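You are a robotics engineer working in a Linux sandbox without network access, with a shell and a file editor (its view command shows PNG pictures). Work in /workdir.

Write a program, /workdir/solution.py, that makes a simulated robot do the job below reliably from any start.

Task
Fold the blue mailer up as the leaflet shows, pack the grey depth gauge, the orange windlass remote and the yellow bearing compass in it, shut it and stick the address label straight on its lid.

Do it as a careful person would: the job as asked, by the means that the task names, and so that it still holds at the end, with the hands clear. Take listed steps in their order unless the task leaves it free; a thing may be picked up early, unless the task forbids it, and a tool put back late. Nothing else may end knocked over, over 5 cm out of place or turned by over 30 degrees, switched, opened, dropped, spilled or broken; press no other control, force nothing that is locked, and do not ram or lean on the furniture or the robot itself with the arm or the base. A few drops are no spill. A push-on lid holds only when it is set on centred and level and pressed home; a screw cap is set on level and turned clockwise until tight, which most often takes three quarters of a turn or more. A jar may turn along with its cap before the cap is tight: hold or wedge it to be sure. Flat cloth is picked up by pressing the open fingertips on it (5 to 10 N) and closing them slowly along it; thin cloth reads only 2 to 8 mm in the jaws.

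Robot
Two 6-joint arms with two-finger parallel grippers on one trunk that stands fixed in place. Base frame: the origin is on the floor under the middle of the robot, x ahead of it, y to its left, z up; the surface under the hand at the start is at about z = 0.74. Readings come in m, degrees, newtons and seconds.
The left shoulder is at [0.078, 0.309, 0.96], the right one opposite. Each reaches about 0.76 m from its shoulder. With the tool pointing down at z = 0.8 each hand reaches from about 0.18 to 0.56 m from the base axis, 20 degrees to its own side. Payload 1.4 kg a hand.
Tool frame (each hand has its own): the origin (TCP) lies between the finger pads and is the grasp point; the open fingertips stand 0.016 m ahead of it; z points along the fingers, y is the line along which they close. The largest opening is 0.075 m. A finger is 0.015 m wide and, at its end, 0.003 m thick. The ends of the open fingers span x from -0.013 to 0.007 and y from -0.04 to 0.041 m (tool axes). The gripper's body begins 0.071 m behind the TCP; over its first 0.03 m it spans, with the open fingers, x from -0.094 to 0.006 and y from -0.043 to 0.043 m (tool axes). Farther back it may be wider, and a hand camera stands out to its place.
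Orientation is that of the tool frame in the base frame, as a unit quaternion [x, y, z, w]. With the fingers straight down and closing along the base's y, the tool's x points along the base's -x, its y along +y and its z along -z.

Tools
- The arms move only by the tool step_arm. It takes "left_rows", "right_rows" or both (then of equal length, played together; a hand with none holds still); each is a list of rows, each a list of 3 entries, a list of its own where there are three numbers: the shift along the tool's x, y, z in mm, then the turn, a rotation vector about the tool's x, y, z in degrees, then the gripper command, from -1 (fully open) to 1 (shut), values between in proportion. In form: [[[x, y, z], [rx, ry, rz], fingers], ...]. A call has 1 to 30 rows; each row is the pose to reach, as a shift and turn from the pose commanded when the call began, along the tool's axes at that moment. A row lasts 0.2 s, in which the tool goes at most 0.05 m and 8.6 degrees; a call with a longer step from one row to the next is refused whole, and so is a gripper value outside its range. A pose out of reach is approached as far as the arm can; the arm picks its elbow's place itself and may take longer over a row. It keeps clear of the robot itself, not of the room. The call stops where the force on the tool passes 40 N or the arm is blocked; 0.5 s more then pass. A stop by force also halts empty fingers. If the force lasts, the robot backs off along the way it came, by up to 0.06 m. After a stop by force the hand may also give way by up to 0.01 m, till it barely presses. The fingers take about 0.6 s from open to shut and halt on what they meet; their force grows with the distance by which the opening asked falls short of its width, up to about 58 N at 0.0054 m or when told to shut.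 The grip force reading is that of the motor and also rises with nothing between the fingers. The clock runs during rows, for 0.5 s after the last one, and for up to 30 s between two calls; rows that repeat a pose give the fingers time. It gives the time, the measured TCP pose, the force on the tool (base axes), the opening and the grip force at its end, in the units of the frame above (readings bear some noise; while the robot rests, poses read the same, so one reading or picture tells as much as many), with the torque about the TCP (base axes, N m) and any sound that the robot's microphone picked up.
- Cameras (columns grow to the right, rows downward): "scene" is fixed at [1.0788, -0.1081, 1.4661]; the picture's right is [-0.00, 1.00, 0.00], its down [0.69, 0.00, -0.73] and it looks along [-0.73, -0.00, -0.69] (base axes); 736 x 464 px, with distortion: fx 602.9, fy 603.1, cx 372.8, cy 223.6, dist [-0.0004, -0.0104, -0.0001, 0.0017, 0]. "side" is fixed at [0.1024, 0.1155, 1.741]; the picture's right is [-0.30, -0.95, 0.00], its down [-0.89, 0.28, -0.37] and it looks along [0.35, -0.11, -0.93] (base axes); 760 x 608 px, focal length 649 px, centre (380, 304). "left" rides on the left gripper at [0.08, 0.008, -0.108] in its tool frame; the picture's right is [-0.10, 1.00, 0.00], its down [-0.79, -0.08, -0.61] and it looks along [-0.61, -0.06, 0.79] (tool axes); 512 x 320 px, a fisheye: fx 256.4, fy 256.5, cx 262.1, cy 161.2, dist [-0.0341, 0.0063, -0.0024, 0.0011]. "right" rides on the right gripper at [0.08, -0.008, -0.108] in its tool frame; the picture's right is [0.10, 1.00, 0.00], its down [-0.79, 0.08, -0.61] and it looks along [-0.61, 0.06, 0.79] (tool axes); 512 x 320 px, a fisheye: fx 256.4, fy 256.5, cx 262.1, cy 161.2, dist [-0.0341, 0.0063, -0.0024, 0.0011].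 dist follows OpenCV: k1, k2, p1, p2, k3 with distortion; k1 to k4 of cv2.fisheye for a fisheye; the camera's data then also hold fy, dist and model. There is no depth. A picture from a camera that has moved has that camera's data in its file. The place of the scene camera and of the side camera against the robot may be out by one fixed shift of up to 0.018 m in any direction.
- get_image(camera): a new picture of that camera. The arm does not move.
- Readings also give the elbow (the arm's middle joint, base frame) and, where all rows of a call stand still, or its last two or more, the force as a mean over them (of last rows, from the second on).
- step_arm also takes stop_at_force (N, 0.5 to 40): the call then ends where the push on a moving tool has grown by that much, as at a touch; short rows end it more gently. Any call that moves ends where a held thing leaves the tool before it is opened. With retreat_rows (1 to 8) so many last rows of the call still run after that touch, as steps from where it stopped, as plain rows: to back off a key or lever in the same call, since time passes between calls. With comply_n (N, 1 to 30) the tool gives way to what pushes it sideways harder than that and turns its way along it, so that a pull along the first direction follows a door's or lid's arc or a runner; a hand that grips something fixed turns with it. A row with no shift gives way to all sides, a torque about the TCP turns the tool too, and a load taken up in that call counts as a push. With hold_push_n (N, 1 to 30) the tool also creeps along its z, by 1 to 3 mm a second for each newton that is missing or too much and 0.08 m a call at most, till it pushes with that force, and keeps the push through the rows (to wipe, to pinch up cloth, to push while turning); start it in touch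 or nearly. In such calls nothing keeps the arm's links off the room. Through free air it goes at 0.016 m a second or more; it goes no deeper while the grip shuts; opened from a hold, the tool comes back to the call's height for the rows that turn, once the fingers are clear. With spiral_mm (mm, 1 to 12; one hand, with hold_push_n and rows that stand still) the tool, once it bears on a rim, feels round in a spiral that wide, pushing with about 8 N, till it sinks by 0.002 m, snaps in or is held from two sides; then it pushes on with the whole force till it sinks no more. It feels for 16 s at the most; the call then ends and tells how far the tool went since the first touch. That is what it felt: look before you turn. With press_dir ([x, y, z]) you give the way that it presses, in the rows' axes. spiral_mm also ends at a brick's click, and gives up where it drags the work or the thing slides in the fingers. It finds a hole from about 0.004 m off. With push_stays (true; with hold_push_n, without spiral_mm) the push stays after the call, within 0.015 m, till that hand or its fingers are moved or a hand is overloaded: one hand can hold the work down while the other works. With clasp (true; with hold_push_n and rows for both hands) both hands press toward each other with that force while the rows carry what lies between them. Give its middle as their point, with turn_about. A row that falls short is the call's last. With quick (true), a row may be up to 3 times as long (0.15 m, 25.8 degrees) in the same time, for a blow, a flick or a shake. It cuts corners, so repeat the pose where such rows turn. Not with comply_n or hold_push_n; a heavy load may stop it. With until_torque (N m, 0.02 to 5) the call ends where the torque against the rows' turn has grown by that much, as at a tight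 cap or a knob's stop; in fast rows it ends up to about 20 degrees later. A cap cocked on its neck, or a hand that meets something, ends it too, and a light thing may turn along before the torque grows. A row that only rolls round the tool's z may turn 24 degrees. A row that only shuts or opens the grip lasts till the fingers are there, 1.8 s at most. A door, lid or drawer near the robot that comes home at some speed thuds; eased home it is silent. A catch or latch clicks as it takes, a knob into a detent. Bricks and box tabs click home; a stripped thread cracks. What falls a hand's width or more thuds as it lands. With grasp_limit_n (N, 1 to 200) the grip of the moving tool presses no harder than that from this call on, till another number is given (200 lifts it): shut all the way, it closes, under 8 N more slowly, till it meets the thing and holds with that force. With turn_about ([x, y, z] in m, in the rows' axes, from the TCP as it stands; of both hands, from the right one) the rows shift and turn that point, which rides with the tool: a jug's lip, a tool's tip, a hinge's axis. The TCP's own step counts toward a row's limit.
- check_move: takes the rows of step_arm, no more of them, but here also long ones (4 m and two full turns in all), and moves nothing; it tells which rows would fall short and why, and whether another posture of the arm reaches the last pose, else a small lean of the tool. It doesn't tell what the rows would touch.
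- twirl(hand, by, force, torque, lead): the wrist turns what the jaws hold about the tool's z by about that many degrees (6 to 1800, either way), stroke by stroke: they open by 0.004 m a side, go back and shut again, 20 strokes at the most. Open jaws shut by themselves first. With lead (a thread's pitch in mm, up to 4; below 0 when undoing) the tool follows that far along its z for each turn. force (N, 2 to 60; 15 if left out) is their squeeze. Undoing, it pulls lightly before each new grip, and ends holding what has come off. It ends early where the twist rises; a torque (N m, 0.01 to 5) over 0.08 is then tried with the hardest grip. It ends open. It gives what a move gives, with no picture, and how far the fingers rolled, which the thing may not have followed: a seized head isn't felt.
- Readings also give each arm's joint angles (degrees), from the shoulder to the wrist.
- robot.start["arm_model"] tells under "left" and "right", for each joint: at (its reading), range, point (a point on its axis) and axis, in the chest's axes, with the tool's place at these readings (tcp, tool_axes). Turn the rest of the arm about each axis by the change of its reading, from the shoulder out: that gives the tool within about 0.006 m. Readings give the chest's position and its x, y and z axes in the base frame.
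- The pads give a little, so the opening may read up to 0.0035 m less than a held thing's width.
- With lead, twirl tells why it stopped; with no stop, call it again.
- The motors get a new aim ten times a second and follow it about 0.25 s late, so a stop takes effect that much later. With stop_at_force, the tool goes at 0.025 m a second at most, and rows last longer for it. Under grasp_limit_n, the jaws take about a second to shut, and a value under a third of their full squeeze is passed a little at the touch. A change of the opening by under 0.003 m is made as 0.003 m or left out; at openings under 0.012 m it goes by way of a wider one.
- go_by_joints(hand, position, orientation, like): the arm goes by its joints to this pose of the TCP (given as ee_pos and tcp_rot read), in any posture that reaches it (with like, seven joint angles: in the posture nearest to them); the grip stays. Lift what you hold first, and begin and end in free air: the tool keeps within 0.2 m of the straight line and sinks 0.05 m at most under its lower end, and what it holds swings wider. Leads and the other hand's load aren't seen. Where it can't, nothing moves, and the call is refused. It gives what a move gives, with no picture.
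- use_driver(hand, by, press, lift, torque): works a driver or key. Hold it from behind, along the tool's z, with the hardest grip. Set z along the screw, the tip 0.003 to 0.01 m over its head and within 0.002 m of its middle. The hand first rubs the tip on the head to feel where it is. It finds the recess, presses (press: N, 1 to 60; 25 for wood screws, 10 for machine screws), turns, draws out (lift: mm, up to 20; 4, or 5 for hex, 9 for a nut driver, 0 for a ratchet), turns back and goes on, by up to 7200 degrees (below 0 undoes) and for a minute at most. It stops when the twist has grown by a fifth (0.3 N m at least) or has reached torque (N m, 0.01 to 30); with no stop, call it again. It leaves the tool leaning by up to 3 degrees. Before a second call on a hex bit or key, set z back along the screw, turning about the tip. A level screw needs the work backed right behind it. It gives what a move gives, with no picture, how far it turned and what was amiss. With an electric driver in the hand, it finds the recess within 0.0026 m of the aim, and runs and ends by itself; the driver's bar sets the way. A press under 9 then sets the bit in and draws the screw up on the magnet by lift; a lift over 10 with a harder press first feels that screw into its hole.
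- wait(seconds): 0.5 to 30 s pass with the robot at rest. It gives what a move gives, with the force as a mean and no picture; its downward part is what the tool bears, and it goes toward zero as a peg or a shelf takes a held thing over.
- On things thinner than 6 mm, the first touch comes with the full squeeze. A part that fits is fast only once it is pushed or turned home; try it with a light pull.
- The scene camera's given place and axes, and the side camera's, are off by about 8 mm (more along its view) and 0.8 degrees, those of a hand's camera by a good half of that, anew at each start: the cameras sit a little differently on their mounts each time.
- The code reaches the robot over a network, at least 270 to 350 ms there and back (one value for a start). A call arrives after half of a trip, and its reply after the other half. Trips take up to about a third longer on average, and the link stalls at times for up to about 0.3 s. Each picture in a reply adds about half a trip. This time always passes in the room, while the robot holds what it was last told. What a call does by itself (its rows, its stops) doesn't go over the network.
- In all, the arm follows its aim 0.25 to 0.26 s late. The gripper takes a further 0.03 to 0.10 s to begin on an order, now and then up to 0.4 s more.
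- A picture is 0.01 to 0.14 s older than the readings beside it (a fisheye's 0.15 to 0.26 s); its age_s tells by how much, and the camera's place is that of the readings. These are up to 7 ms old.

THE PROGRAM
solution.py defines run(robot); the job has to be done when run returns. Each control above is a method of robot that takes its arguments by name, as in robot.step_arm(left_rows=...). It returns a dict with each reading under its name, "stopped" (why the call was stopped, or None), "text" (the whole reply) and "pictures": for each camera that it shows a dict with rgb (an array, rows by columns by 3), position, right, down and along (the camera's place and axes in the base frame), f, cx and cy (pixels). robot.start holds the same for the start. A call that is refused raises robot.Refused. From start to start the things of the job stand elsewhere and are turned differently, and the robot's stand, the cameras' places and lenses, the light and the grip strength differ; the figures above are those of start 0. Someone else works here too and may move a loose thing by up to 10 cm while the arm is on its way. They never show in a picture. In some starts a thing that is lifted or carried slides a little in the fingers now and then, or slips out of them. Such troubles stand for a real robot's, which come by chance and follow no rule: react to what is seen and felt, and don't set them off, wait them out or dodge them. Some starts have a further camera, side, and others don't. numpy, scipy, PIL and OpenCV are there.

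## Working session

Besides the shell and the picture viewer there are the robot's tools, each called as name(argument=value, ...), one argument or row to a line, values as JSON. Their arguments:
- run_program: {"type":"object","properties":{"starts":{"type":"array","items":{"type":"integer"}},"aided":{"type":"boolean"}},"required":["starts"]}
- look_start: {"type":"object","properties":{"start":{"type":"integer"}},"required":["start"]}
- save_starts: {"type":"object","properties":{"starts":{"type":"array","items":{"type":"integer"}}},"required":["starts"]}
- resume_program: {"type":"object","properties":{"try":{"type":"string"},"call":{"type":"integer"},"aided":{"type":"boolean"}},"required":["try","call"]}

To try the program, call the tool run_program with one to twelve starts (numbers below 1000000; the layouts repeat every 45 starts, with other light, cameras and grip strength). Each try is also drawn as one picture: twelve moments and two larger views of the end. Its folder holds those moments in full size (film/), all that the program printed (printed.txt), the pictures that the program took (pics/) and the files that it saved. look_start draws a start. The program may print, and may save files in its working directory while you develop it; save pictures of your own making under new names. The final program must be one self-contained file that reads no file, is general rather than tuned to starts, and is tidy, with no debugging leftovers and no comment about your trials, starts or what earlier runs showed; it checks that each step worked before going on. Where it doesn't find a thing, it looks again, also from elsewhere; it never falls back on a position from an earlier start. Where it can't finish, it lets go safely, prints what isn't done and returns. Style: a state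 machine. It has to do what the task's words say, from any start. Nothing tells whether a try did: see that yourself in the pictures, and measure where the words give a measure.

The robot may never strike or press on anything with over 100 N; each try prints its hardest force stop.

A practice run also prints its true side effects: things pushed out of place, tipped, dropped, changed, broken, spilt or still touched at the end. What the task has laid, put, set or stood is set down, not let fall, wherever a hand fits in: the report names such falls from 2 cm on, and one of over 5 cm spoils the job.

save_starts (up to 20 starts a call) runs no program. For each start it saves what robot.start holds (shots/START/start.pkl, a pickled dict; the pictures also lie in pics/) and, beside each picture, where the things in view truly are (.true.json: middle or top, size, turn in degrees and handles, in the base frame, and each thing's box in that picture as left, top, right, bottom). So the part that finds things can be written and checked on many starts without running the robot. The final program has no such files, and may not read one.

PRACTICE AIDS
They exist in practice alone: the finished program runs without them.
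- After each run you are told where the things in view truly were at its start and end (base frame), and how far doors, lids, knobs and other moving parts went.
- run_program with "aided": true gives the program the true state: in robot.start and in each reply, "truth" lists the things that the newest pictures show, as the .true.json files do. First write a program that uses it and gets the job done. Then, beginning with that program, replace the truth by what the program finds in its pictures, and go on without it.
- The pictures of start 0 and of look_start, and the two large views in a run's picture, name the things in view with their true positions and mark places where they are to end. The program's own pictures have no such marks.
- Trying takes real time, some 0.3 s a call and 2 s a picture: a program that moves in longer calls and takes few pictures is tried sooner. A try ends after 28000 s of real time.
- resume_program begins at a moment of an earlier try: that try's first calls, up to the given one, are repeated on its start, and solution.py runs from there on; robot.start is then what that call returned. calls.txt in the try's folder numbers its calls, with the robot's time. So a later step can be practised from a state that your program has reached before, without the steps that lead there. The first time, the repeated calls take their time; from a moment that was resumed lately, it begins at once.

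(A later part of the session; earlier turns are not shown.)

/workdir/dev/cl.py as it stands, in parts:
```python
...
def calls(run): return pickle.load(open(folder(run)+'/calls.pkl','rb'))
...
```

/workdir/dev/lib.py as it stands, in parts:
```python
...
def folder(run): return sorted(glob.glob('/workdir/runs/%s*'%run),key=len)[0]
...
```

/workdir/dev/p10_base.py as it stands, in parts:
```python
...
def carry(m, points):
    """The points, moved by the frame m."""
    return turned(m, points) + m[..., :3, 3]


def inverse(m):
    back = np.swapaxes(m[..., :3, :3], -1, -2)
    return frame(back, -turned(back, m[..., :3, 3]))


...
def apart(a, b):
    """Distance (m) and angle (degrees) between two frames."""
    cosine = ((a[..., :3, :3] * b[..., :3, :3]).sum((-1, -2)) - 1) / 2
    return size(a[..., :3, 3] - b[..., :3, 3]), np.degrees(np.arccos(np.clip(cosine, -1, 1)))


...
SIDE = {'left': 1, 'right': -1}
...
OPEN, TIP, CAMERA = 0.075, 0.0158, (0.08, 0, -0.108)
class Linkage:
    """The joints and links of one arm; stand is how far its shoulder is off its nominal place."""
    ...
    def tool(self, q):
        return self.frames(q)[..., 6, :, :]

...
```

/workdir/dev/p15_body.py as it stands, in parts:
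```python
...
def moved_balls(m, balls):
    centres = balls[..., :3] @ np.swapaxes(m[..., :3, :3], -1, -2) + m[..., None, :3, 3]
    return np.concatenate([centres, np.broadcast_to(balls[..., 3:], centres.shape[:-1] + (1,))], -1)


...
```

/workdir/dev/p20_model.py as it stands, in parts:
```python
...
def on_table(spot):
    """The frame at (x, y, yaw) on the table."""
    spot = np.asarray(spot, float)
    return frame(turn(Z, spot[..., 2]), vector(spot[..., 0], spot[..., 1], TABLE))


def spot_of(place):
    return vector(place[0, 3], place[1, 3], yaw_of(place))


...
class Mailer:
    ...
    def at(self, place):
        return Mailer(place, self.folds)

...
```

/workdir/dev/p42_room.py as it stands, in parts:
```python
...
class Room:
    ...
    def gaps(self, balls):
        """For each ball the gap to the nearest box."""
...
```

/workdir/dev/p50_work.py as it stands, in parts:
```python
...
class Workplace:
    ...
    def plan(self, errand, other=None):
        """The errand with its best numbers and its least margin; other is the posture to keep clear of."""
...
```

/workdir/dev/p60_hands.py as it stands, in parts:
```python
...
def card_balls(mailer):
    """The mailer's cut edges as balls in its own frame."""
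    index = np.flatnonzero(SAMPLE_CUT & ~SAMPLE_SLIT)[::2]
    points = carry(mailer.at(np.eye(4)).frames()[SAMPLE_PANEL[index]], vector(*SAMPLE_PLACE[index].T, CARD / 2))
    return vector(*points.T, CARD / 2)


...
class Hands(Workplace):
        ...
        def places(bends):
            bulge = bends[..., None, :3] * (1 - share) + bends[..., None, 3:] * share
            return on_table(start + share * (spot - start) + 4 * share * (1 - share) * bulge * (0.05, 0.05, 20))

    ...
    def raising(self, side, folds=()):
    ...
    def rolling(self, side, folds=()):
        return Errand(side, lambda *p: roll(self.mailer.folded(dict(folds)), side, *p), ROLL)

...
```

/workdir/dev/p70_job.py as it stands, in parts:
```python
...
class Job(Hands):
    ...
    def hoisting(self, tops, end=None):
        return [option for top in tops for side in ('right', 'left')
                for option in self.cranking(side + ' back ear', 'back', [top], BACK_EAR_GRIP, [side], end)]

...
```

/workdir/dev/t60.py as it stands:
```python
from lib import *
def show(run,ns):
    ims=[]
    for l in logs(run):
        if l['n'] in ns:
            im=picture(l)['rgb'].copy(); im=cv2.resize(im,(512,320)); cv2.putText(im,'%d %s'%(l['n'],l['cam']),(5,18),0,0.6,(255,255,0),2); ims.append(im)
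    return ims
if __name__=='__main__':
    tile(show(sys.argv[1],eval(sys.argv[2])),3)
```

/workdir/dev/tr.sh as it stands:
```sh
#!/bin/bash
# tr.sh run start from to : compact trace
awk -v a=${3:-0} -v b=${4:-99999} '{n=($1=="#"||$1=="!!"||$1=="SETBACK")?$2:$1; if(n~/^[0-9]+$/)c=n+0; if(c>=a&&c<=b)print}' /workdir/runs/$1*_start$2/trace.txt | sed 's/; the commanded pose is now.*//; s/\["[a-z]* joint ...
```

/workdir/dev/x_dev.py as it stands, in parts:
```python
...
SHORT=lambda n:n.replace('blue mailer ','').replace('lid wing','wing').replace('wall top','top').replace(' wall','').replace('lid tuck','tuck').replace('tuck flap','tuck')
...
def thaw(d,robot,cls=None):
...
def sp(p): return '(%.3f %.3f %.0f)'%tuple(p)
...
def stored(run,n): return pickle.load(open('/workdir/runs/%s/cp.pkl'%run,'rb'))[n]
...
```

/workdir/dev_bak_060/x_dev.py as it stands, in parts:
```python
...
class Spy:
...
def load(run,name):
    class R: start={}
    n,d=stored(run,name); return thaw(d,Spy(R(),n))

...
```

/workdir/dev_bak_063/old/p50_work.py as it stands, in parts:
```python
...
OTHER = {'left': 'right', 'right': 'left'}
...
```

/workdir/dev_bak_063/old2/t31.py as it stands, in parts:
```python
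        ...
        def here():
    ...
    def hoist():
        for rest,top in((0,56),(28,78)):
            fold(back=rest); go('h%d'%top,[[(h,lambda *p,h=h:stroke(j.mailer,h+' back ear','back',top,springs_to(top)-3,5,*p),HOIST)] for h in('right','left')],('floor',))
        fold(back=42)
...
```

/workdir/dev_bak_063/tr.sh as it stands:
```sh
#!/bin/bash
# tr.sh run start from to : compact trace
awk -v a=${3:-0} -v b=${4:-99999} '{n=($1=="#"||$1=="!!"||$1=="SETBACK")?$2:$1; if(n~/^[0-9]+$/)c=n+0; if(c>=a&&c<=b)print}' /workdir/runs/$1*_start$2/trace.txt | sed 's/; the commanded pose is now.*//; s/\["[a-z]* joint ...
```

View /workdir/v/a.png

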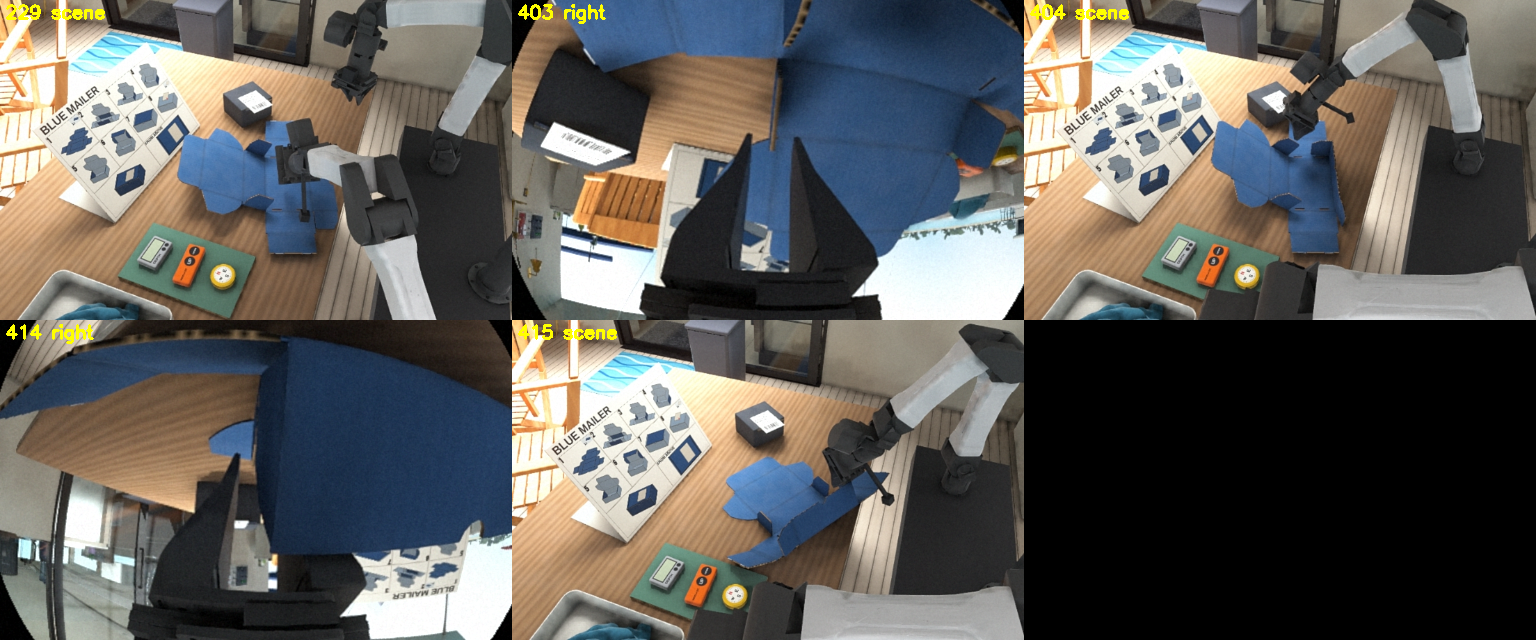

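```bash
cd /workdir/dev; export OMP_NUM_THREADS=1 OPENBLAS_NUM_THREADS=1; cat > t65.py <<'E'
from lib import *
L={h:Linkage(h) for h in SIDE}; R=[]
for f in glob.glob('/workdir/runs/0[67]*/calls.pkl'):
    for c in pickle.load(open(f,'rb')):
        if c['tool']!='step_arm': continue
        for h in SIDE:
            A=c['arms'][h]
            if c['rows'][h] and A['load'].any():
                w,a=apart(L[h].tool(A['aim']),L[h].tool(A['reading'])); w2,a2=apart(L[h].tool(A['aim']),L[h].tool(A['goal']))
                R.append((round(1000*w),round(a,1),round(abs(A['aim']-A['reading']).max(),1),'plan',round(1000*w2),round(a2,1),f.split('/')[-2],c['n'],c['stack'][2],c['rows'][h],(c['stopped'] or '')[11:60]))
for r in R:
    if 'block' in r[-1]: print(*r)
ok=[r for r in R if not r[-1]]
for k in range(3):
    print(k)
    for r in sorted(ok,key=lambda r:-r[k])[:5]: print('  ',*r)
E
python3 t65.py; sed -n 1,135p p50_work.py
```

```text
147 23.7 13.8 plan 139 21.6 070_start13 232 begin 4 row 4 (left hand): the arm was blocked (hand on s
145 22.8 12.2 plan 139 21.5 070_start13 253 begin 5 row 5 (left hand): the arm was blocked (hand on s
141 25.3 15.6 plan 113 19.0 063_start6 715 roll_in 2 row 2 (left hand): the arm was blocked; the comma
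148 24.8 13.7 plan 126 20.4 063_start9 543 roll_in 3 row 3 (left hand): the arm was blocked; the comma
143 24.3 14.1 plan 121 19.9 063_start10 530 roll_in 2 row 2 (left hand): the arm was blocked; the comma
135 21.9 12.3 plan 131 20.7 063_start13 214 begin 4 row 4 (left hand): the arm was blocked (hand on s
174 28.0 13.3 plan 108 18.3 070_start9 758 roll_side 3 row 3 (left hand): the arm was blocked; the comma
111 18.8 10.2 plan 76 11.9 070_start9 815 roll_side 1 row 1 (left hand): the arm was blocked; the comma
154 25.5 14.6 plan 131 20.8 063_start12 555 roll_in 2 row 2 (left hand): the arm was blocked; the comma
0
   146 22.2 9.6 plan 120 18.8 063_start12 553 roll_in 2 
   143 21.8 8.4 plan 93 14.3 070_start9 808 roll_side 1 
   143 22.0 8.7 plan 93 14.3 070_start9 809 roll_side 1 
   141 21.2 8.5 plan 91 13.6 070_start9 807 roll_side 3 
   140 21.6 8.1 plan 148 22.7 070_start12 325 begin 5 
1
   140 25.6 14.7 plan 146 25.9 063_start8 498 roll_in 12 
   139 25.1 14.0 plan 146 25.9 063_start8 500 roll_in 1 
   131 23.5 12.6 plan 139 24.5 063_start8 502 roll_in 6 
   126 23.1 13.7 plan 128 22.6 063_start8 474 roll_in 8 
   124 22.7 13.1 plan 128 22.6 063_start8 476 roll_in 1 
2
   140 25.6 14.7 plan 146 25.9 063_start8 498 roll_in 12 
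   139 25.1 14.0 plan 146 25.9 063_start8 500 roll_in 1 
   126 23.1 13.7 plan 128 22.6 063_start8 474 roll_in 8 
   117 21.6 13.2 plan 124 23.0 063_start13 141 pinch 16 
   124 22.7 13.1 plan 128 22.6 063_start8 476 roll_in 1 


# ---------------------------------------------------------------- moving about and watching the mailer

def level_doubt(place, metres, degrees):
    return free_twists(place[:3, 3], (metres, metres, 0), (0, 0, degrees))


def merit(margins, liking):
    least = margins.min(-1)
    return np.minimum(least, 0.9) + 0.3 * np.clip(margins, -3, 1.6).mean(-1) + liking * np.clip(least + 0.5, 0, 1)


class Manoeuvre:
    """Named lists of steps, and further margins and a liking by which to choose among such manoeuvres.

    snug is by how much less than the usual margin it may come near the card.
    """

    def __init__(self, margins=(), liking=0.0, snug=0.0, **parts):
        self.parts, self.margins, self.liking, self.snug = parts, margins, liking, snug

    def __getitem__(self, name):
        return self.parts[name]

    @property
    def steps(self):
        """The steps that are to be checked for room."""
        return [step for part in self.parts.values() for step in part if step.card is not None]


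class Errand:
    """What a hand is to do: build makes the manoeuvre from numbers within bounds, for the things as then known."""

    def __init__(self, hand, build, bounds, numbers=None, margin=None):
        self.hand, self.build, self.bounds, self.numbers, self.margin = hand, build, bounds, numbers, margin

    def __call__(self):
        return self.build(*self.numbers)


class Workplace:
    """The robot, the room and the mailer as they are known, and the ways to move among them and look again."""

    def __init__(self, robot):
        self.motion = Motion(robot)
        self.arms = self.motion.arms
        self.eyes = Eyes(self.motion)
        self.room = Room()
        self.random = np.random.default_rng(0)
        self.mailer = None
        self.locked = []  # the side walls whose tabs are home

    def posture(self, hand):
        arm = self.arms[hand]
        return Posture(arm, arm.joints_at(arm.goal), max(arm.opening, arm.grip), arm.load)

    def sweep(self, errand, around=None):
        """All the room that an arm takes on an errand, as one posture; or else only so much room around its fingers."""
        arm, steps = self.arms[errand.hand], errand().steps
        posture = Posture(arm, np.array([arm.true.solve(step.pose)[0] for step in steps]),
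                          np.array([step.opening for step in steps]))
        keep = [0] if around else np.r_[0:len(FINGERS):3, len(FINGERS):posture.balls.shape[1]]
        posture.balls, posture.told = (balls[:, keep].reshape(-1, 4) + (0, 0, 0, around or 0) for balls in (posture.balls, posture.told))
        return posture

    def margins(self, hand, manoeuvre, other=None, moved=np.eye(4)):
        """[try, margin]: the least margins of a stack of manoeuvres, were they moved along with the mailer."""
        arm, steps = self.arms[hand], [step.moved(moved) for step in manoeuvre.steps]
        solved = [arm.true.solve(step.pose) for step in steps]
        reach = np.min([np.minimum(joint_margin(joints) + 4, stretch - 3) for joints, stretch in solved], 0) / 10
        least = np.full(reach.shape + (6,), 2.0)
        least[:, 0] = reach
        near = reach >= min(0, np.median(reach))
        least[~near, 1:], moved = -3, np.broadcast_to(moved, reach.shape + (4, 4))[near]
        for step, (joints, _) in zip(steps, solved):
            load = step.yielding(arm.true.frames(joints))
            posture = Posture(arm, joints[near], np.broadcast_to(step.opening, reach.shape)[near], load[near])
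            least[near] = np.minimum(least[near], self.room.margins(posture, step.card.frames(), other, step.touch, moved))
        least[:, 5] += manoeuvre.snug
        return np.column_stack([least] + [np.broadcast_to(margin, reach.shape) for margin in manoeuvre.margins])

    def plan(self, errand, other=None):
        """The errand with its best numbers and its least margin; other is the posture to keep clear of."""
        def rate(tries):
            manoeuvre = errand.build(*tries.T)
            return merit(self.margins(errand.hand, manoeuvre, other), manoeuvre.liking)

        best = optimise(rate, *zip(*errand.bounds), self.random)[0]
        return Errand(errand.hand, errand.build, errand.bounds, best,
                      self.margins(errand.hand, errand.build(*best[:, None]), other).min())

    def travel(self, hand, pose, opening, held=None, settle=True):
        """Takes a hand through free air to a pose; held is what it carries, as balls in the tool's frame."""
        arm = self.arms[hand]
        if arm.adrift:
            self.motion.anchor(hand)
        if arm.grip > opening + 0.01:
            self.motion.move(hand, Step(arm.meant, opening))
        way, angle = apart(arm.meant, pose)
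        if way > 0.12 or angle > 25:
            arm.seen = np.zeros(6)
        route = self.room.route(arm, arm.true.solve(pose)[0], max(opening, arm.opening), self.mailer.frames(),
                                self.posture(OTHER[hand]), held)
        if route is None:
            raise Setback(f'no free way for the {hand} hand')
        self.motion.move(hand, [Step(arm.true.tool(joints), opening) for joints in route])
        if settle:
            self.motion.settle([hand])

    @staticmethod
    def berth(hand):
        """Where a hand waits, its camera toward the mailer."""
        return frame(leaning(-70 * SIDE[hand], 0, -10), (0.31, 0.36 * SIDE[hand], 0.97))

    def parked(self, hand):
        return Posture(self.arms[hand], self.arms[hand].true.solve(self.berth(hand))[0], OPEN)

    def park(self, hand):
        arm = self.arms[hand]
        if apart(arm.meant, self.berth(hand))[0] > 0.02:
            self.travel(hand, self.berth(hand), arm.grip if arm.grip > 0.005 else 0.02, settle=False)

    def gaze(self, hand, point, worth):
        """A view from where a hand's camera looks at a point, if there is room; worth rates the views that it could have."""
        arm, opening = self.arms[hand], 0.02
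        yaw, about_x, about_y, distance, off = self.random.uniform((-180, -50, -50, 0.19, 12), (180, 50, 40, 0.36, 42), (2000, 5)).T
        rotation = leaning(yaw, about_x, about_y)
        way = turned(rotation, turned(turn(Y, -off), Z))
        poses = tool_at(rotation, point - scaled(way, distance), CAMERA)
        margins = self.margins(hand, Manoeuvre(hover=[Step(poses, opening, card=self.mailer)]), self.posture(OTHER[hand])).min(1)
        poses = poses[(margins > 1.2) & (way[:, 2] < -0.4)][:50]
        if len(poses):
            ways = abs(arm.true.solve(poses)[0] - arm.joints).sum(1)
            best = np.argmax([worth(view) for view in self.eyes.imagine(hand, poses, opening)] * (1 - ways / 1500))
```

```bash
cd /workdir/dev; export OMP_NUM_THREADS=1 OPENBLAS_NUM_THREADS=1; cat > t66.py <<'E'
from lib import *
class Nobody: n=0; truth={}; fresh={}
run,n=sys.argv[1],int(sys.argv[2])
st,d=stored(run,n); j=thaw(d,Nobody())
print({k:sp(spot_of(v)) for k,v in j.places.items()},j.wish)
top=89.5-0.4*j.mailer.folds['lid']
options=[[hoist,j.raising(side,{'back':90}),j.rolling(side,{'back':90,side+' outer':45})] for hoist, in j.hoisting([top],top) for side in [OTHER[hoist.hand]]]
balls=card_balls(j.mailer); here=j.mailer
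for yaw in (-50,-35,-20,0,20):
  for x,y in((0.33,0),(0.36,0),(0.39,0),(0.36,0.04),(0.39,0.04),(0.36,-0.04),(0.39,-0.04),(0.42,-0.04),(0.39,-0.08)):
    j.mailer=here.at(on_table((x,y,yaw))); g=j.room.gaps(moved_balls(j.mailer.place,balls)).min()
    if g<0.002: continue
    o=options[int(yaw>-10)]
    print(x,y,yaw,'gap %.0f'%(1000*g),o[0].hand[0],[round(j.plan(e).margin,1) for e in o],flush=True)
E
python3 t66.py 070_start6 553; sed -n 135,260p p50_work.py
```

```text
{'leaflet': '(0.638 0.037 -4)', 'board': '(0.427 0.319 -12)', 'label': '(0.424 -0.269 22)', 'grey depth gauge': '(0.511 0.302 75)', 'orange windlass remote': '(0.423 0.320 83)', 'yellow bearing compass': '(0.338 0.338 0)'} [ 0.385 -0.06   5.   ]
0.33 0 -50 gap 29 r [np.float64(0.0), np.float64(0.5), np.float64(0.9)]
0.36 0 -50 gap 23 r [np.float64(0.4), np.float64(0.6), np.float64(1.0)]
0.39 0 -50 gap 9 r [np.float64(0.7), np.float64(0.3), np.float64(0.9)]
0.36 -0.04 -50 gap 22 r [np.float64(0.7), np.float64(0.6), np.float64(1.0)]
0.33 0 -35 gap 10 r [np.float64(-0.2), np.float64(0.9), np.float64(0.9)]
0.36 0 -35 gap 3 r [np.float64(0.4), np.float64(0.6), np.float64(0.9)]
0.33 0 -20 gap 8 r [np.float64(-0.6), np.float64(0.6), np.float64(0.9)]
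0.36 0 -20 gap 2 r [np.float64(0.6), np.float64(-0.5), np.float64(0.9)]
            best = np.argmax([worth(view) for view in self.eyes.imagine(hand, poses, opening)] * (1 - ways / 1500))
            self.travel(hand, poses[best], opening, settle=False)
        return self.eyes.view(hand)

    def behold(self, hand, point, bearing=-Z, radius=0.05):
        """A free view of what lies round a point, if it can be along the given bearing."""
        card, ring = self.mailer.frames(), point + 0.005 * Z + radius * np.vstack([turned(turn(Z, np.arange(0, 360, 45)), X), 0 * X])

        def worth(view):
            seen = view.shows(view.project(ring), 20) & ~view.hidden(ring) & (first_hits(card, view.eye, ring)[0] > 0.995)
            return (2 + unit(point - view.eye) @ bearing) * (0.1 + seen.mean())

        return self.gaze(hand, point, worth)

    def look(self, views, metres=0.003, degrees=1.0, doubts=(), ranges=()):
        """Fits the mailer to the views. It is taken to be that near to where it was, and its folds within their doubts;
        but it may have been moved farther, and the folds that have ranges may be anywhere within them."""
        fast = [name for side in self.locked for name in wall_parts(side) + ears_of(side) + ['front', 'back']]
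        doubts = dict.fromkeys(NAMES[1:], 0.7) | dict.fromkeys(fast, 0.0) | dict.fromkeys(ranges, 7) | dict(doubts)

        def fitted(mailer, wider=1.0):
            return Fit(mailer, views, level_doubt(mailer.place, wider * metres, wider * degrees), doubts)

        fit = fitted(self.mailer)
        if fit.quality < 0.6:
            other = fitted(seek(views, self.mailer, 0.12, 40, {}, self.random), 2)
            fit = other if other.quality > fit.quality + 0.1 else fit

        def better(other):
            """Whether another fit matches clearly more edges and covers no less of the blue."""
            return other.score > fit.score + 20 and np.diff(coverage(views, [fit.mailer, other.mailer]))[0] > -0.0002

        if len(ranges) > 1 and not all(fit.shows(name) for name in ranges):
            other = fitted(seek(views, fit.mailer, 0.003, 1, ranges, self.random))
            fit = other if better(other) else fit
        for name, (low, high) in dict(ranges).items():
            for angle in np.linspace(low + 4, high - 4, 2 + int((high - low) / 22)):
                if abs(angle - fit.mailer.folds[name]) > 9:
                    other = fitted(fit.mailer.folded({name: angle}))
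                    if other.shows(name) and low - 5 < other.mailer.folds[name] < high + 5 and better(other):
                        fit = other
        if fit.quality < 0.35:
            raise Setback('the mailer is not where it was')
        self.eyes.learn(fit)
        self.mailer = fit.mailer.folded({name: self.mailer.folds[name] for name in ranges if not fit.shows(name)})
        return fit

    def measure(self, hands, ranges):
        """Finds the angles of creases within their ranges, from further places where the first views do not tell."""
        views = self.eyes.views(hands[0], 'scene')
        for attempt in range(2 + len(ranges)):
            fit = self.look(views, 0.005, 2, ranges=ranges)
            unclear = [name for name in ranges if not fit.shows(name)]
            if not unclear or attempt > len(ranges):
                return unclear
            name, frames = unclear[attempt % len(unclear)], self.mailer.frames()
            flap = Flap(self.mailer, name)
            views.append(self.gaze(hands[attempt % len(hands)], flap.point(flap.middle, flap.length / 2), lambda view: (
                insight(view, frames, name) * min(min(size(view.eye - old.eye), 0.15) for old in views))))

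    def sights_of(self, hand, count):
        """Joint angles from which a hand's camera looks at the blank."""
        yaw, about_x, about_y, u, v, height = self.random.uniform(
            (-180, -45, -40, -0.08, -0.06, 0.18), (180, 45, 35, 0.16, 0.14, 0.3), (60 * count, 6)).T
        rotation = leaning(yaw, about_x, about_y)
        gaze = turned(rotation, (-0.61, 0, 0.79))
        eye = carry(self.mailer.place, vector(u, SIDE[hand] * v, 0)) + scaled(gaze, height / gaze[:, 2])
        joints, stretch = self.arms[hand].true.solve(tool_at(rotation, eye, CAMERA))
        good = (gaze[:, 2] < -0.6) & (rotation[:, 2, 2] < -0.6) & (np.minimum(joint_margin(joints), stretch) > 8)
        return joints[good][:count]

    def next_sights(self, seen):
        """For both hands at once: the sights most unlike those so far that a straight move leads to."""
        card, choices = self.mailer.frames(), []
        starts = {hand: arm.joints_at(arm.goal) for hand, arm in self.arms.items()}
        for pair in zip(*(self.sights_of(hand, 400) for hand in SIDE)):
            ends = dict(zip(SIDE, pair))
            postures = {hand: Posture(self.arms[hand], np.linspace(starts[hand], ends[hand], 16), OPEN) for hand in SIDE}
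            margins = np.min([self.room.margins(postures[hand], card, postures[OTHER[hand]])[:, 1:].min(1)
                              for hand in SIDE], 0)
            if margins[-1] > 1.6 and margins.min() > min(1.6, margins[0] - 0.1):
                novelty = sum(min([80.0] + [size(ends[hand] - old[hand]) for old in seen]) for hand in SIDE)
                choices.append((novelty - 0.25 * max(abs(ends[hand] - starts[hand]).sum() for hand in SIDE), ends))
                if len(choices) == 6:
                    break
        if not choices:
            raise Setback('no free place to look at the blank from')
        return max(choices, key=lambda choice: choice[0])[1]

    def find_blank(self):
        """Finds the flat blank with the fixed cameras, and keeps the hands well away from what stands round it."""
        views = self.eyes.views(*self.eyes.fixed)
        place = search(views, BLANK, TABLE, 0.006, 4)[0]
        fit = Fit(Mailer(place), views, level_doubt(place, 0.012, 2.5), {})
        if fit.quality < 0.35:
            raise Setback('the flat mailer is not to be seen')
        self.mailer, middle = fit.mailer, on_table(spot_of(fit.mailer.place) * (1, 1, 0))
        self.room.add('leaflet', middle @ shift(0.32, 0, 0) @ LEAFLET_BOX, (0.1, 0.35, 0.16))
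        self.room.add('board', middle, (0.5, 0.2, 0.015))
        self.room.add('basket', middle @ shift(0.15, 0.5, 0), (0.35, 0.32, 0.1))
        self.room.add('feeder', middle @ shift(0.15, -0.42, 0), (0.35, 0.26, 0.09))

    def calibrate(self):
        """Looks at the flat blank from many sides with both hands, to learn where the hands truly are."""
        before, seen, views = self.eyes.view('scene'), [], []
        for _ in range(8):
            seen.append(self.next_sights(seen))
            try:
                self.motion.play({hand: [Step(arm.true.tool(seen[-1][hand]), OPEN)] * 2 for hand, arm in self.arms.items()},
                                 speed=0.035)
            except Setback:
                for hand in SIDE:
                    self.motion.anchor(hand)
            views += self.eyes.views(*SIDE)
        for hand in SIDE:
            self.park(hand)
        views += self.eyes.views(*self.eyes.fixed)
        first, after = Fit(self.mailer, [before], np.zeros((6, 0)), {}, rounds=11).views[0], copy.copy(self.eyes.last['scene'])
        after.pose, after.slack = first.pose, first.slack[:, :0]
        fit = Fit(self.mailer, [after], level_doubt(self.mailer.place, 0.02, 4), {}, rounds=11)
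        way, angle = apart(self.mailer.place, fit.mailer.place)
        if len(fit.matched) > 30 and (way > 0.005 or angle > 1.5 or fit.quality < 0.35):
            raise Setback('the blank has moved')
        self.mailer = Mailer(self.eyes.calibrate(self.mailer.place, views + [before]))
```

```bash
cd /workdir/dev; export OMP_NUM_THREADS=1 OPENBLAS_NUM_THREADS=1; cat p56_lid.py | sed -n '/^def shut/,/^def press_home/p'; W=200 ./tr.sh 070 4 930 1030 | grep -v "station\|grasp"; for s in 0 1 7 8 9 10; do ./tr.sh 070 $s | grep "^# [0-9]* shut" | head -1 | sed 's/.inner=[0-9]* //g; s/.top=[0-9]* //g'; done
```

```text
def shut(mailer, along, reach, first_tilt, lean, flip):
    """One fingertip on the tuck tips the lid over. With the other one on the lid, reach from its front, it then bends
    the tuck in and leads it behind the front wall, and that other one presses the lid home."""
    flip, rest, start, touch = sign(flip), mailer.folds['tuck'], mailer.folds['lid'], ['tuck', 'lid']
    over = max(50, start + 1)
    states = bending(mailer, {'lid': max(20, start + 0.5), 'tuck': rest + 9}, {'lid': over, 'tuck': rest + 15},
                     *({'lid': over + k, 'tuck': max(angle, rest + 16)} for k, angle in enumerate((76, 88, 98, 107, 115), 1)),
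                     {'lid': 59}, {'lid': 63, 'tuck': 114}, {'lid': 67, 'tuck': 111})
    count = sum(state.folds['tuck'] < rest + 15.5 for state in states)

    def tips(state, clear=0.0):
        lid = Flap(state, 'lid')
        return Flap(state, 'tuck').point(along, TUCK_LEVER, -CARD / 2 - clear), lid.point(along, lid.length - reach, -CARD / 2 - clear)

    def jaws(state):
        chord = np.subtract(*tips(state)) @ mailer.place[:3, :3]
        return np.degrees(np.arctan2(-chord[..., 2], -chord[..., 0])), size(chord)

    def held(tilt, opening, point, finger):
        rotation = mailer.place[:3, :3] @ turn(Y, -tilt) @ leaning(90 * flip, 0, lean)
        return tool_at(rotation, point, vector(corner(lean), finger * flip * (opening / 2 + 0.0005), TIP))

    def tipping(state, clear=0.0):
        share, (tilt, opening) = (state.folds['lid'] - start) / (over - start), jaws(states[count - 1])
        contact, opening = tips(state, clear + 0.002 * (1 - share))[0], 0.02 + share * (opening - 0.02)
        force = 2.0 * (clear == 0) * Flap(state, 'tuck').axes[:, 2]
        return Step(held(first_tilt + share * (tilt - 3 - first_tilt), opening, contact, 1), opening, force, contact, state, touch)

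    def leading(state):
        (front, rear), (tilt, opening), lid, tuck = tips(state), jaws(state), Flap(state, 'lid'), Flap(state, 'tuck')
        bend = 0.9 * state.efforts['tuck'] * tuck.moment / TUCK_LEVER * tuck.axes[:, 2]
        closing = cross(front - lid.point(along, 0), bend) @ -lid.axes[:, 1]
        bear = scaled(lid.axes[:, 2], np.maximum(state.efforts['lid'] * lid.moment - closing, 0) / (lid.length - reach))
        return Step(held(tilt, opening, front, 1), opening, bend + bear, front, state, touch, opening - 0.0005, cross(rear - front, bear))

    def pressing(angle, tilt, opening, force, clear=0.0):
        state = mailer.folded({'lid': angle, 'tuck': 176 - 0.95 * angle})
        contact = tips(state, clear)[1]
        return Step(held(tilt, opening, contact, -1), opening, force * Flap(state, 'lid').axes[:, 2], contact, state, touch)

    tilt, opening = jaws(states[-1])
    return Manoeuvre(
        liking=-(lean / 60) ** 2 - (along / 0.05) ** 2 - (first_tilt / 60) ** 2 - ((reach - 0.035) / 0.03) ** 2, snug=0.3,
        hover=[tipping(mailer, 0.02)], enter=[tipping(mailer, 0.004)], tip=[tipping(state) for state in states[:count]],
        lead=[leading(state) for state in states[count:]],
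        press=[pressing(68, tilt - 8, opening + 0.008, 3), pressing(70, 18, 0.066, 3), pressing(80, 10, 0.07, 4), pressing(91, 4, 0.07, 5)],
        leave=[pressing(90, 4, 0.07, 0, clear) for clear in (0.003, 0.035)])


def press_home(mailer, along, *angles):
 930 look rs q0.69 (0.374 0.003 -2) | 
 942 look ls q0.69 (0.373 0.001 -2) | 
 948 held Lwing=153.4 l op 19.8 lag 2.1 F [-0. 2. 0.] r op 2.8 lag 2.7 F [ 0. -0. 10.]
 952 look ls q0.66 (0.373 0.002 -2) Lwing=91? | Lwing 92/87
 955 look lsl q0.67 (0.372 0.001 -2) Lwing=88? | Lwing 92/87
 957 look lslr q0.72 (0.374 0.001 -2) Lwing=88? | Lwing 92/87
# 957 fold the lid flaps t1987 cpu239 | Rinner=99 Rtop=80 Lwing=87 Linner=97 Ltop=83
 choose 0.9 r [-0.001, 0.044, -38.982, 0.551] help 0.9 [0.05, 0.02, -44.32, -0.99] 44s
 964 look ls q0.64 (0.372 0.000 -1) | Lwing 91/87
 973 look rs q0.70 (0.371 0.002 -2) | Lwing 91/87
 983 held tuck=79.4 l op 2.8 lag 5.4 F [-2. 2. 12.] r op 2.5 lag 1.9 F [-1. -1. 1.]
 987 look rs q0.76 (0.372 0.002 -1) tuck=48 | Lwing 91/87
# 987 fold the lid flaps t2078 cpu283 | Rinner=99 Rtop=80 Lwing=87 Linner=97 Ltop=83 tuck=46
# 987 shut the lid t2078 cpu283 | Rinner=99 Rtop=80 Lwing=87 Linner=97 Ltop=83 tuck=46
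 choose 0.8 l [0.0, 0.035, 15.582, -12.15, -0.723] help 0.8 [-0.01, -1.56, -50.0, 14.97] 4s
 995 look rs q0.87 (0.372 0.004 -0) | Lwing 91/87
 1006 look ls q0.67 (0.373 0.002 -1) | Lwing 91/87
# 800 shut the lid t1689 cpu228 | Rwing=92 tuck=49 Lwing=92
# 800 shut the lid t1767 cpu237 | Lwing=92 tuck=43
# 808 shut the lid t1744 cpu273 | Rwing=87 tuck=47
# 865 shut the lid t1833 cpu331 | Lwing=87 tuck=44
# 1274 shut the lid t2517 cpu465 | Rwing=92 Lwing=92 tuck=43
# 756 shut the lid t1646 cpu254 | Lwing=86 Rwing=92 tuck=44
```

```bash
cd /workdir/dev; export OMP_NUM_THREADS=1 OPENBLAS_NUM_THREADS=1; cat > t67.py <<'E'
from lib import *
for run in sys.argv[1:]:
  out=[]
  for c in pickle.load(open(folder(run)+'/calls.pkl','rb')):
    if c['tool']=='step_arm' and 'shut_lid' in c['stack'] and c.get('truth') and not {'begin','let_go','check_lid'}&set(c['stack']):
        h=[h for h in SIDE if c['rows'][h]][0]
        A=c['arms'][h]; B=inverse(c['place']); T={SHORT(t['name']):t['now'] for t in c['truth'] if 'now' in t}
        p=carry(B@A['pose'],(0,0,TIP)); m=carry(B@A['meant'],(0,0,TIP)); M=[t for t in c['truth'] if t['name']=='blue mailer']
        out.append('%.0f/%.0f(%+.0f%+.0f)'%(T.get('lid',-1),T.get('tuck',-1),*(1000*(p-m))[::2])+('' if len(out)%6 or not M else '@%.0f'%(1000*M[0]['centre'][0])))
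  print(run,h,' '.join(out))
E
python3 t67.py 070_start{4,0,1,7,8,9,10}; W=200 ./tr.sh 070 4 1030 1070 | cut -c1-150 | head -20
```

```text
070_start4 left -1/46(-0-2)@366 44/66(+2+5) 51/71(-2+1) 54/75(-0+0) 55/82(+1+1) 56/91(-0+1) 58/96(-2+0)@378 61/99(-1-0) 61/100(+3+6) 61/101(+3+5) 61/101(+3+5) 61/103(+6+10) 61/103(+6+10)@380 61/104(+6+9) 87/46(-12+2) 65/49(-1+1)
070_start0 left 1/49(+0+2)@368 40/73(+5+7) 48/79(-0+2) 48/80(+0+0) 52/85(+2-0) 52/96(+4+3) 52/97(+3+1)@374 52/96(+3+1) 55/99(-2-0) 55/109(-2-0) 60/109(-1-1) 63/109(-1-1) 65/111(+2+1)@374 91/89(-7-3) 91/88(+0+2)
070_start1 left 1/43(+0-0)@368 44/64(+3+5) 51/70(-1+1) 54/77(-1+1) 54/91(+1+1) 56/101(+0+1) 57/110(-0-0)@372 60/111(+1+2) 62/112(+2+1) 62/116(+6+4) 62/116(+5+4) 63/114(+4+2) 91/88(-15-3)@365 91/88(-0+0)
070_start7 left -1/47(-1-1)@381 43/70(+2+4) 50/72(-4+0) 50/72(-3+0) 51/84(+1+0) 52/98(+3+1) 53/107(+2+3)@385 53/108(+3+2) 53/108(+2+1) 56/113(-1-2) 60/114(-0-2) 62/115(+1-1) 63/117(+4+2)@385 63/117(+4+1) 63/117(+3+1) 91/89(-12-4) 91/89(-2+1)
070_start8 left 1/44(-1-1)@365 45/63(-0+5) 52/68(-4-1) 53/68(-3-1) 52/68(-3-1) 53/84(-0-1) 53/100(+4+1)@366 53/101(+4+1) 53/101(+3+1) 57/104(-3-2) 57/104(-2-2) 57/104(-1-2) 57/114(-1-0)@366 57/117(+1+2) 58/117(+2+0) 58/117(+2-0) 58/117(+3+5) 58/117(+2+4) 59/116(+2+3)@366 62/116(+2+5) 63/115(+1+3) 64/115(+1+2) 91/88(-13-3) 91/88(-3-1)
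070_start9 left 1/43(+0+0)@366 43/68(+3+6) 50/74(-1+1) 53/81(-1+1) 53/95(+2+2) 54/95(+1-0) 56/102(-1-0)@372 58/109(-2-2) 57/110(-1-2) 58/116(+2-1) 60/117(+4+1) 60/117(+4+1) 61/116(+2+1)@372 62/116(+5+4) 62/116(+4+3) 62/116(+3+3) 91/88(-19-2) 91/88(-1+1)
070_start10 left 1/44(+0+0)@369 43/63(+1+6) 52/70(-2+0) 54/81(-4-1) 54/81(-3-1) 54/82(-2-0) 54/102(+4+1)@371 54/102(+4+1) 54/102(+3-0) 57/106(-1-2) 59/111(-4-4) 59/113(-3-3) 58/115(-1-1)@371 57/121(+4+2) 57/121(+3+1) 56/120(+2+0) 57/120(+3+6) 57/119(+3+5) 58/119(+2+4)@371 61/118(+3+5) 63/116(+1+2) 64/116(+1+1) 91/89(-15-3) 91/88(-0+1)
 1042 held lid=87.1 tuck=41.3 l op 70.1 lag 14.2 F [-2. 2. 13.] r op 0.0 lag 9.9 F [ 0. -1. 12.]
 1051 look lr q0.43 (0.375 0.005 -3) | Lwing 91/88 lid 88/56 tuck 92/51
 1051 look lr q0.69 (0.373 0.005 -2) | Lwing 91/88
# 1051 shut the lid t2177 cpu290 | Rinner=99 Rtop=80 Lwing=88 Linner=97 Ltop=83 lid=56 tuck=51
# 1051 open the lid t2177 cpu290 | Rinner=99 Rtop=80 Lwing=88 Linner=97 Ltop=83 lid=56 tuck=51
 choose -0.1 r [-0.072, 0.034, -93.852, -1.0] [-0.1 2. 2. 1.9 2. 0.4 1.6 1.9] 1s
 station 0.8 (0.403 -0.117 -1) l 1s
 choose -0.6 l [0.021, 0.035, -9.566, -0.273] [ 1.7 2. 2. 1.9 2. -0.6] 8s
 slide False (0.403 -0.117 -1) -> (0.373 0.005 -2)
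 SETBACK 1051 there is no room for the hands open_lid/begin/prepare
 1057 look rs q0.78 (0.372 0.007 -2) | Lwing 91/88
 1059 look ls q0.85 (0.374 0.006 -2) | Lwing 91/88 lid 59/56
# 1059 open the lid t2201 cpu300 | Rinner=99 Rtop=80 Lwing=88 Linner=97 Ltop=83 lid=56 tuck=51
 choose -0.1 r [-0.074, 0.03, -93.592, -0.88] [-0.1 2. 2. 1.9 2. 0. 1.1 2.1] 1s
 station 0.9 (0.404 -0.136 -5) l 1s
 choose -0.6 r [0.026, 0.037, 3.029, -0.809] [ 1.9 2. 2. 1.9 2. -0.6] 7s
 slide False (0.404 -0.136 -5) -> (0.374 0.006 -2)
 SETBACK 1059 there is no room for the hands open_lid/begin/prepare
 1065 look rs q0.83 (0.374 0.008 -3) | Lwing 91/88 lid 60/56
 1067 look ls q0.89 (0.374 0.006 -2) | Lwing 91/88 lid 60/56
```

```bash
cd /workdir/dev; export OMP_NUM_THREADS=1 OPENBLAS_NUM_THREADS=1; sed -n '/^def backstop/,/^def shut/p' p56_lid.py | head -30; sed -n '/^def press_home/,$p' p56_lid.py | head -30; cat > t67.py <<'E'
from lib import *
for run in sys.argv[1:]:
  out=[]
  for c in pickle.load(open(folder(run)+'/calls.pkl','rb')):
    if c['tool']=='step_arm' and 'shut_lid' in c['stack'] and c.get('truth') and not {'let_go','check_lid'}&set(c['stack']):
        h=[h for h in SIDE if c['rows'][h]][0]; M=[t for t in c['truth'] if t['name']=='blue mailer']; B=inverse(c['place'])
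        o=c['arms']['right']; p=carry(B@o['pose'],(0,0,TIP))
        out.append('%s%s:%.0f,%.0f'%(h[0],'%.0f/%.0f'%(1000*M[0]['centre'][0],M[0]['yaw']+90) if M else '',1000*p[0],1000*p[2]))
  print(run,' '.join(out[:13]))
E
python3 t67.py 070_start{4,0,1,7,8,9}; python3 t60.py 070_start4 "[1005,1006,1010,1020,1049,1050]"
```

```text
def backstop(states, along, *angles):
    """Stands the shut fingers on the table behind the back wall, so that the mailer cannot be pushed away."""
    rotation = leaning(*angles)
    rim = (FINGER_RIM - (0, 0, TIP)) @ np.swapaxes(rotation, -1, -2)
    rise = -rim[..., 2].min(-1)
    ahead = np.where(rim[..., 2] + rise[..., None] < 0.072, -rim[..., 0], -1).max(-1)

    def step(back=0.001, up=0.0, force=0.0, card=None):
        pose = states[0].place @ tool_at(rotation, vector(0.063 + ahead + back, along, rise + up))
        return Step(pose, 0, -force * Z, card=card, touch=['back'])

    return Manoeuvre(
        margins=[(0.022 - ahead) / 0.012], liking=rotation[..., 2, 2] * -0.5 - 20 * ahead,
        hover=[step(0.012, 0.025, card=states[0])], enter=[step(0.004, 0.004), step()], shut=[],
        work=[step(force=12, card=state) for state in states], leave=[step(), step(0.012, 0.03, card=states[-1])])
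def press_home(mailer, along, *angles):
    """Presses a lid down with the shut fingers, its tuck being already behind the front wall."""
    def step(angle, force=0.0, clear=0.0):
        state = mailer.folded({'lid': angle, 'tuck': 176 - 0.95 * angle})
        lid = Flap(state, 'lid')
        contact = lid.point(along, lid.length - 0.025, -CARD / 2 - clear)
        return Step(tool_at(leaning(*angles), contact), 0, -force * Z, contact, state, ['lid', 'tuck'])

    start = mailer.folds['lid']
    return Manoeuvre(
        liking=-leaning(*angles)[..., 2, 2] - (along / 0.05) ** 2, hover=[step(start, 0, 0.02)],
        press=[step(start, 0, 0.002)] + [step(angle, 7) for angle in np.linspace(start, 91, 4)],
        leave=[step(90, 0, 0.003), step(90, 0, 0.035)])


def backstop(states, along, *angles):
    """Stands the shut fingers on the table behind the back wall, so that the mailer cannot be pushed away."""
    rotation = leaning(*angles)
    rim = (FINGER_RIM - (0, 0, TIP)) @ np.swapaxes(rotation, -1, -2)
    rise = -rim[..., 2].min(-1)
    ahead = np.where(rim[..., 2] + rise[..., None] < 0.072, -rim[..., 0], -1).max(-1)

    def step(back=0.001, up=0.0, force=0.0, card=None):
        pose = states[0].place @ tool_at(rotation, vector(0.063 + ahead + back, along, rise + up))
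        return Step(pose, 0, -force * Z, card=card, touch=['back'])

    return Manoeuvre(
        margins=[(0.022 - ahead) / 0.012], liking=rotation[..., 2, 2] * -0.5 - 20 * ahead,
        hover=[step(0.012, 0.025, card=states[0])], enter=[step(0.004, 0.004), step()], shut=[],
        work=[step(force=12, card=state) for state in states], leave=[step(), step(0.012, 0.03, card=states[-1])])
070_start4 r366/-1:72,4 r366/-1:72,-1 l366/-1:71,-0 l366/-1:71,-0 l366/-1:71,-0 l374/-1:74,-1 l377/-1:78,-1 l378/-1:78,-1 l378/-1:78,-1 l378/-1:79,-1 l379/-1:79,-1 l379/-1:80,-1 l379/-1:80,-1
070_start0 r368/-3:74,8 r368/-3:74,-1 l368/-3:75,-1 l368/-3:75,-0 l368/-3:75,-1 l368/-3:75,-0 l374/-3:75,-1 l374/-3:75,-1 l374/-3:75,-1 l374/-3:75,-0 l374/-3:75,-1 l374/-3:75,-1 l374/-3:75,-1
070_start1 r368/-1:72,5 r368/-1:72,-1 l368/-1:72,-1 l368/-1:72,-1 l368/-1:72,-1 l372/-1:72,-1 l372/-1:72,-1 l372/-1:72,-1 l372/-1:72,-1 l372/-1:72,-1 l372/-1:72,-1 l372/-1:72,-1 l372/-1:72,-1
070_start7 r381/4:72,3 r381/4:71,-2 l381/4:72,-2 l381/4:72,-2 l381/4:72,-2 l381/4:72,-2 l385/4:72,-2 l385/4:72,-2 l385/4:72,-2 l385/4:72,-2 l385/4:72,-2 l385/4:72,-2 l385/4:72,-2
070_start8 r365/-1:72,3 r365/-1:72,-1 l365/-1:70,-0 l365/-1:70,-0 l365/-1:70,-0 l366/-1:70,-0 l366/-1:70,-0 l366/-1:70,-0 l366/-1:70,-0 l366/-1:70,-0 l366/-1:70,-0 l366/-1:70,-0 l366/-1:70,-0
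070_start9 r366/-2:74,7 r366/-2:74,-3 l366/-2:72,-3 l366/-2:72,-3 l368/-2:72,-3 l372/-2:72,-3 l372/-2:72,-3 l372/-2:72,-3 l372/-2:72,-3 l372/-2:72,-3 l372/-2:72,-3 l372/-2:72,-3 l372/-2:72,-3
```

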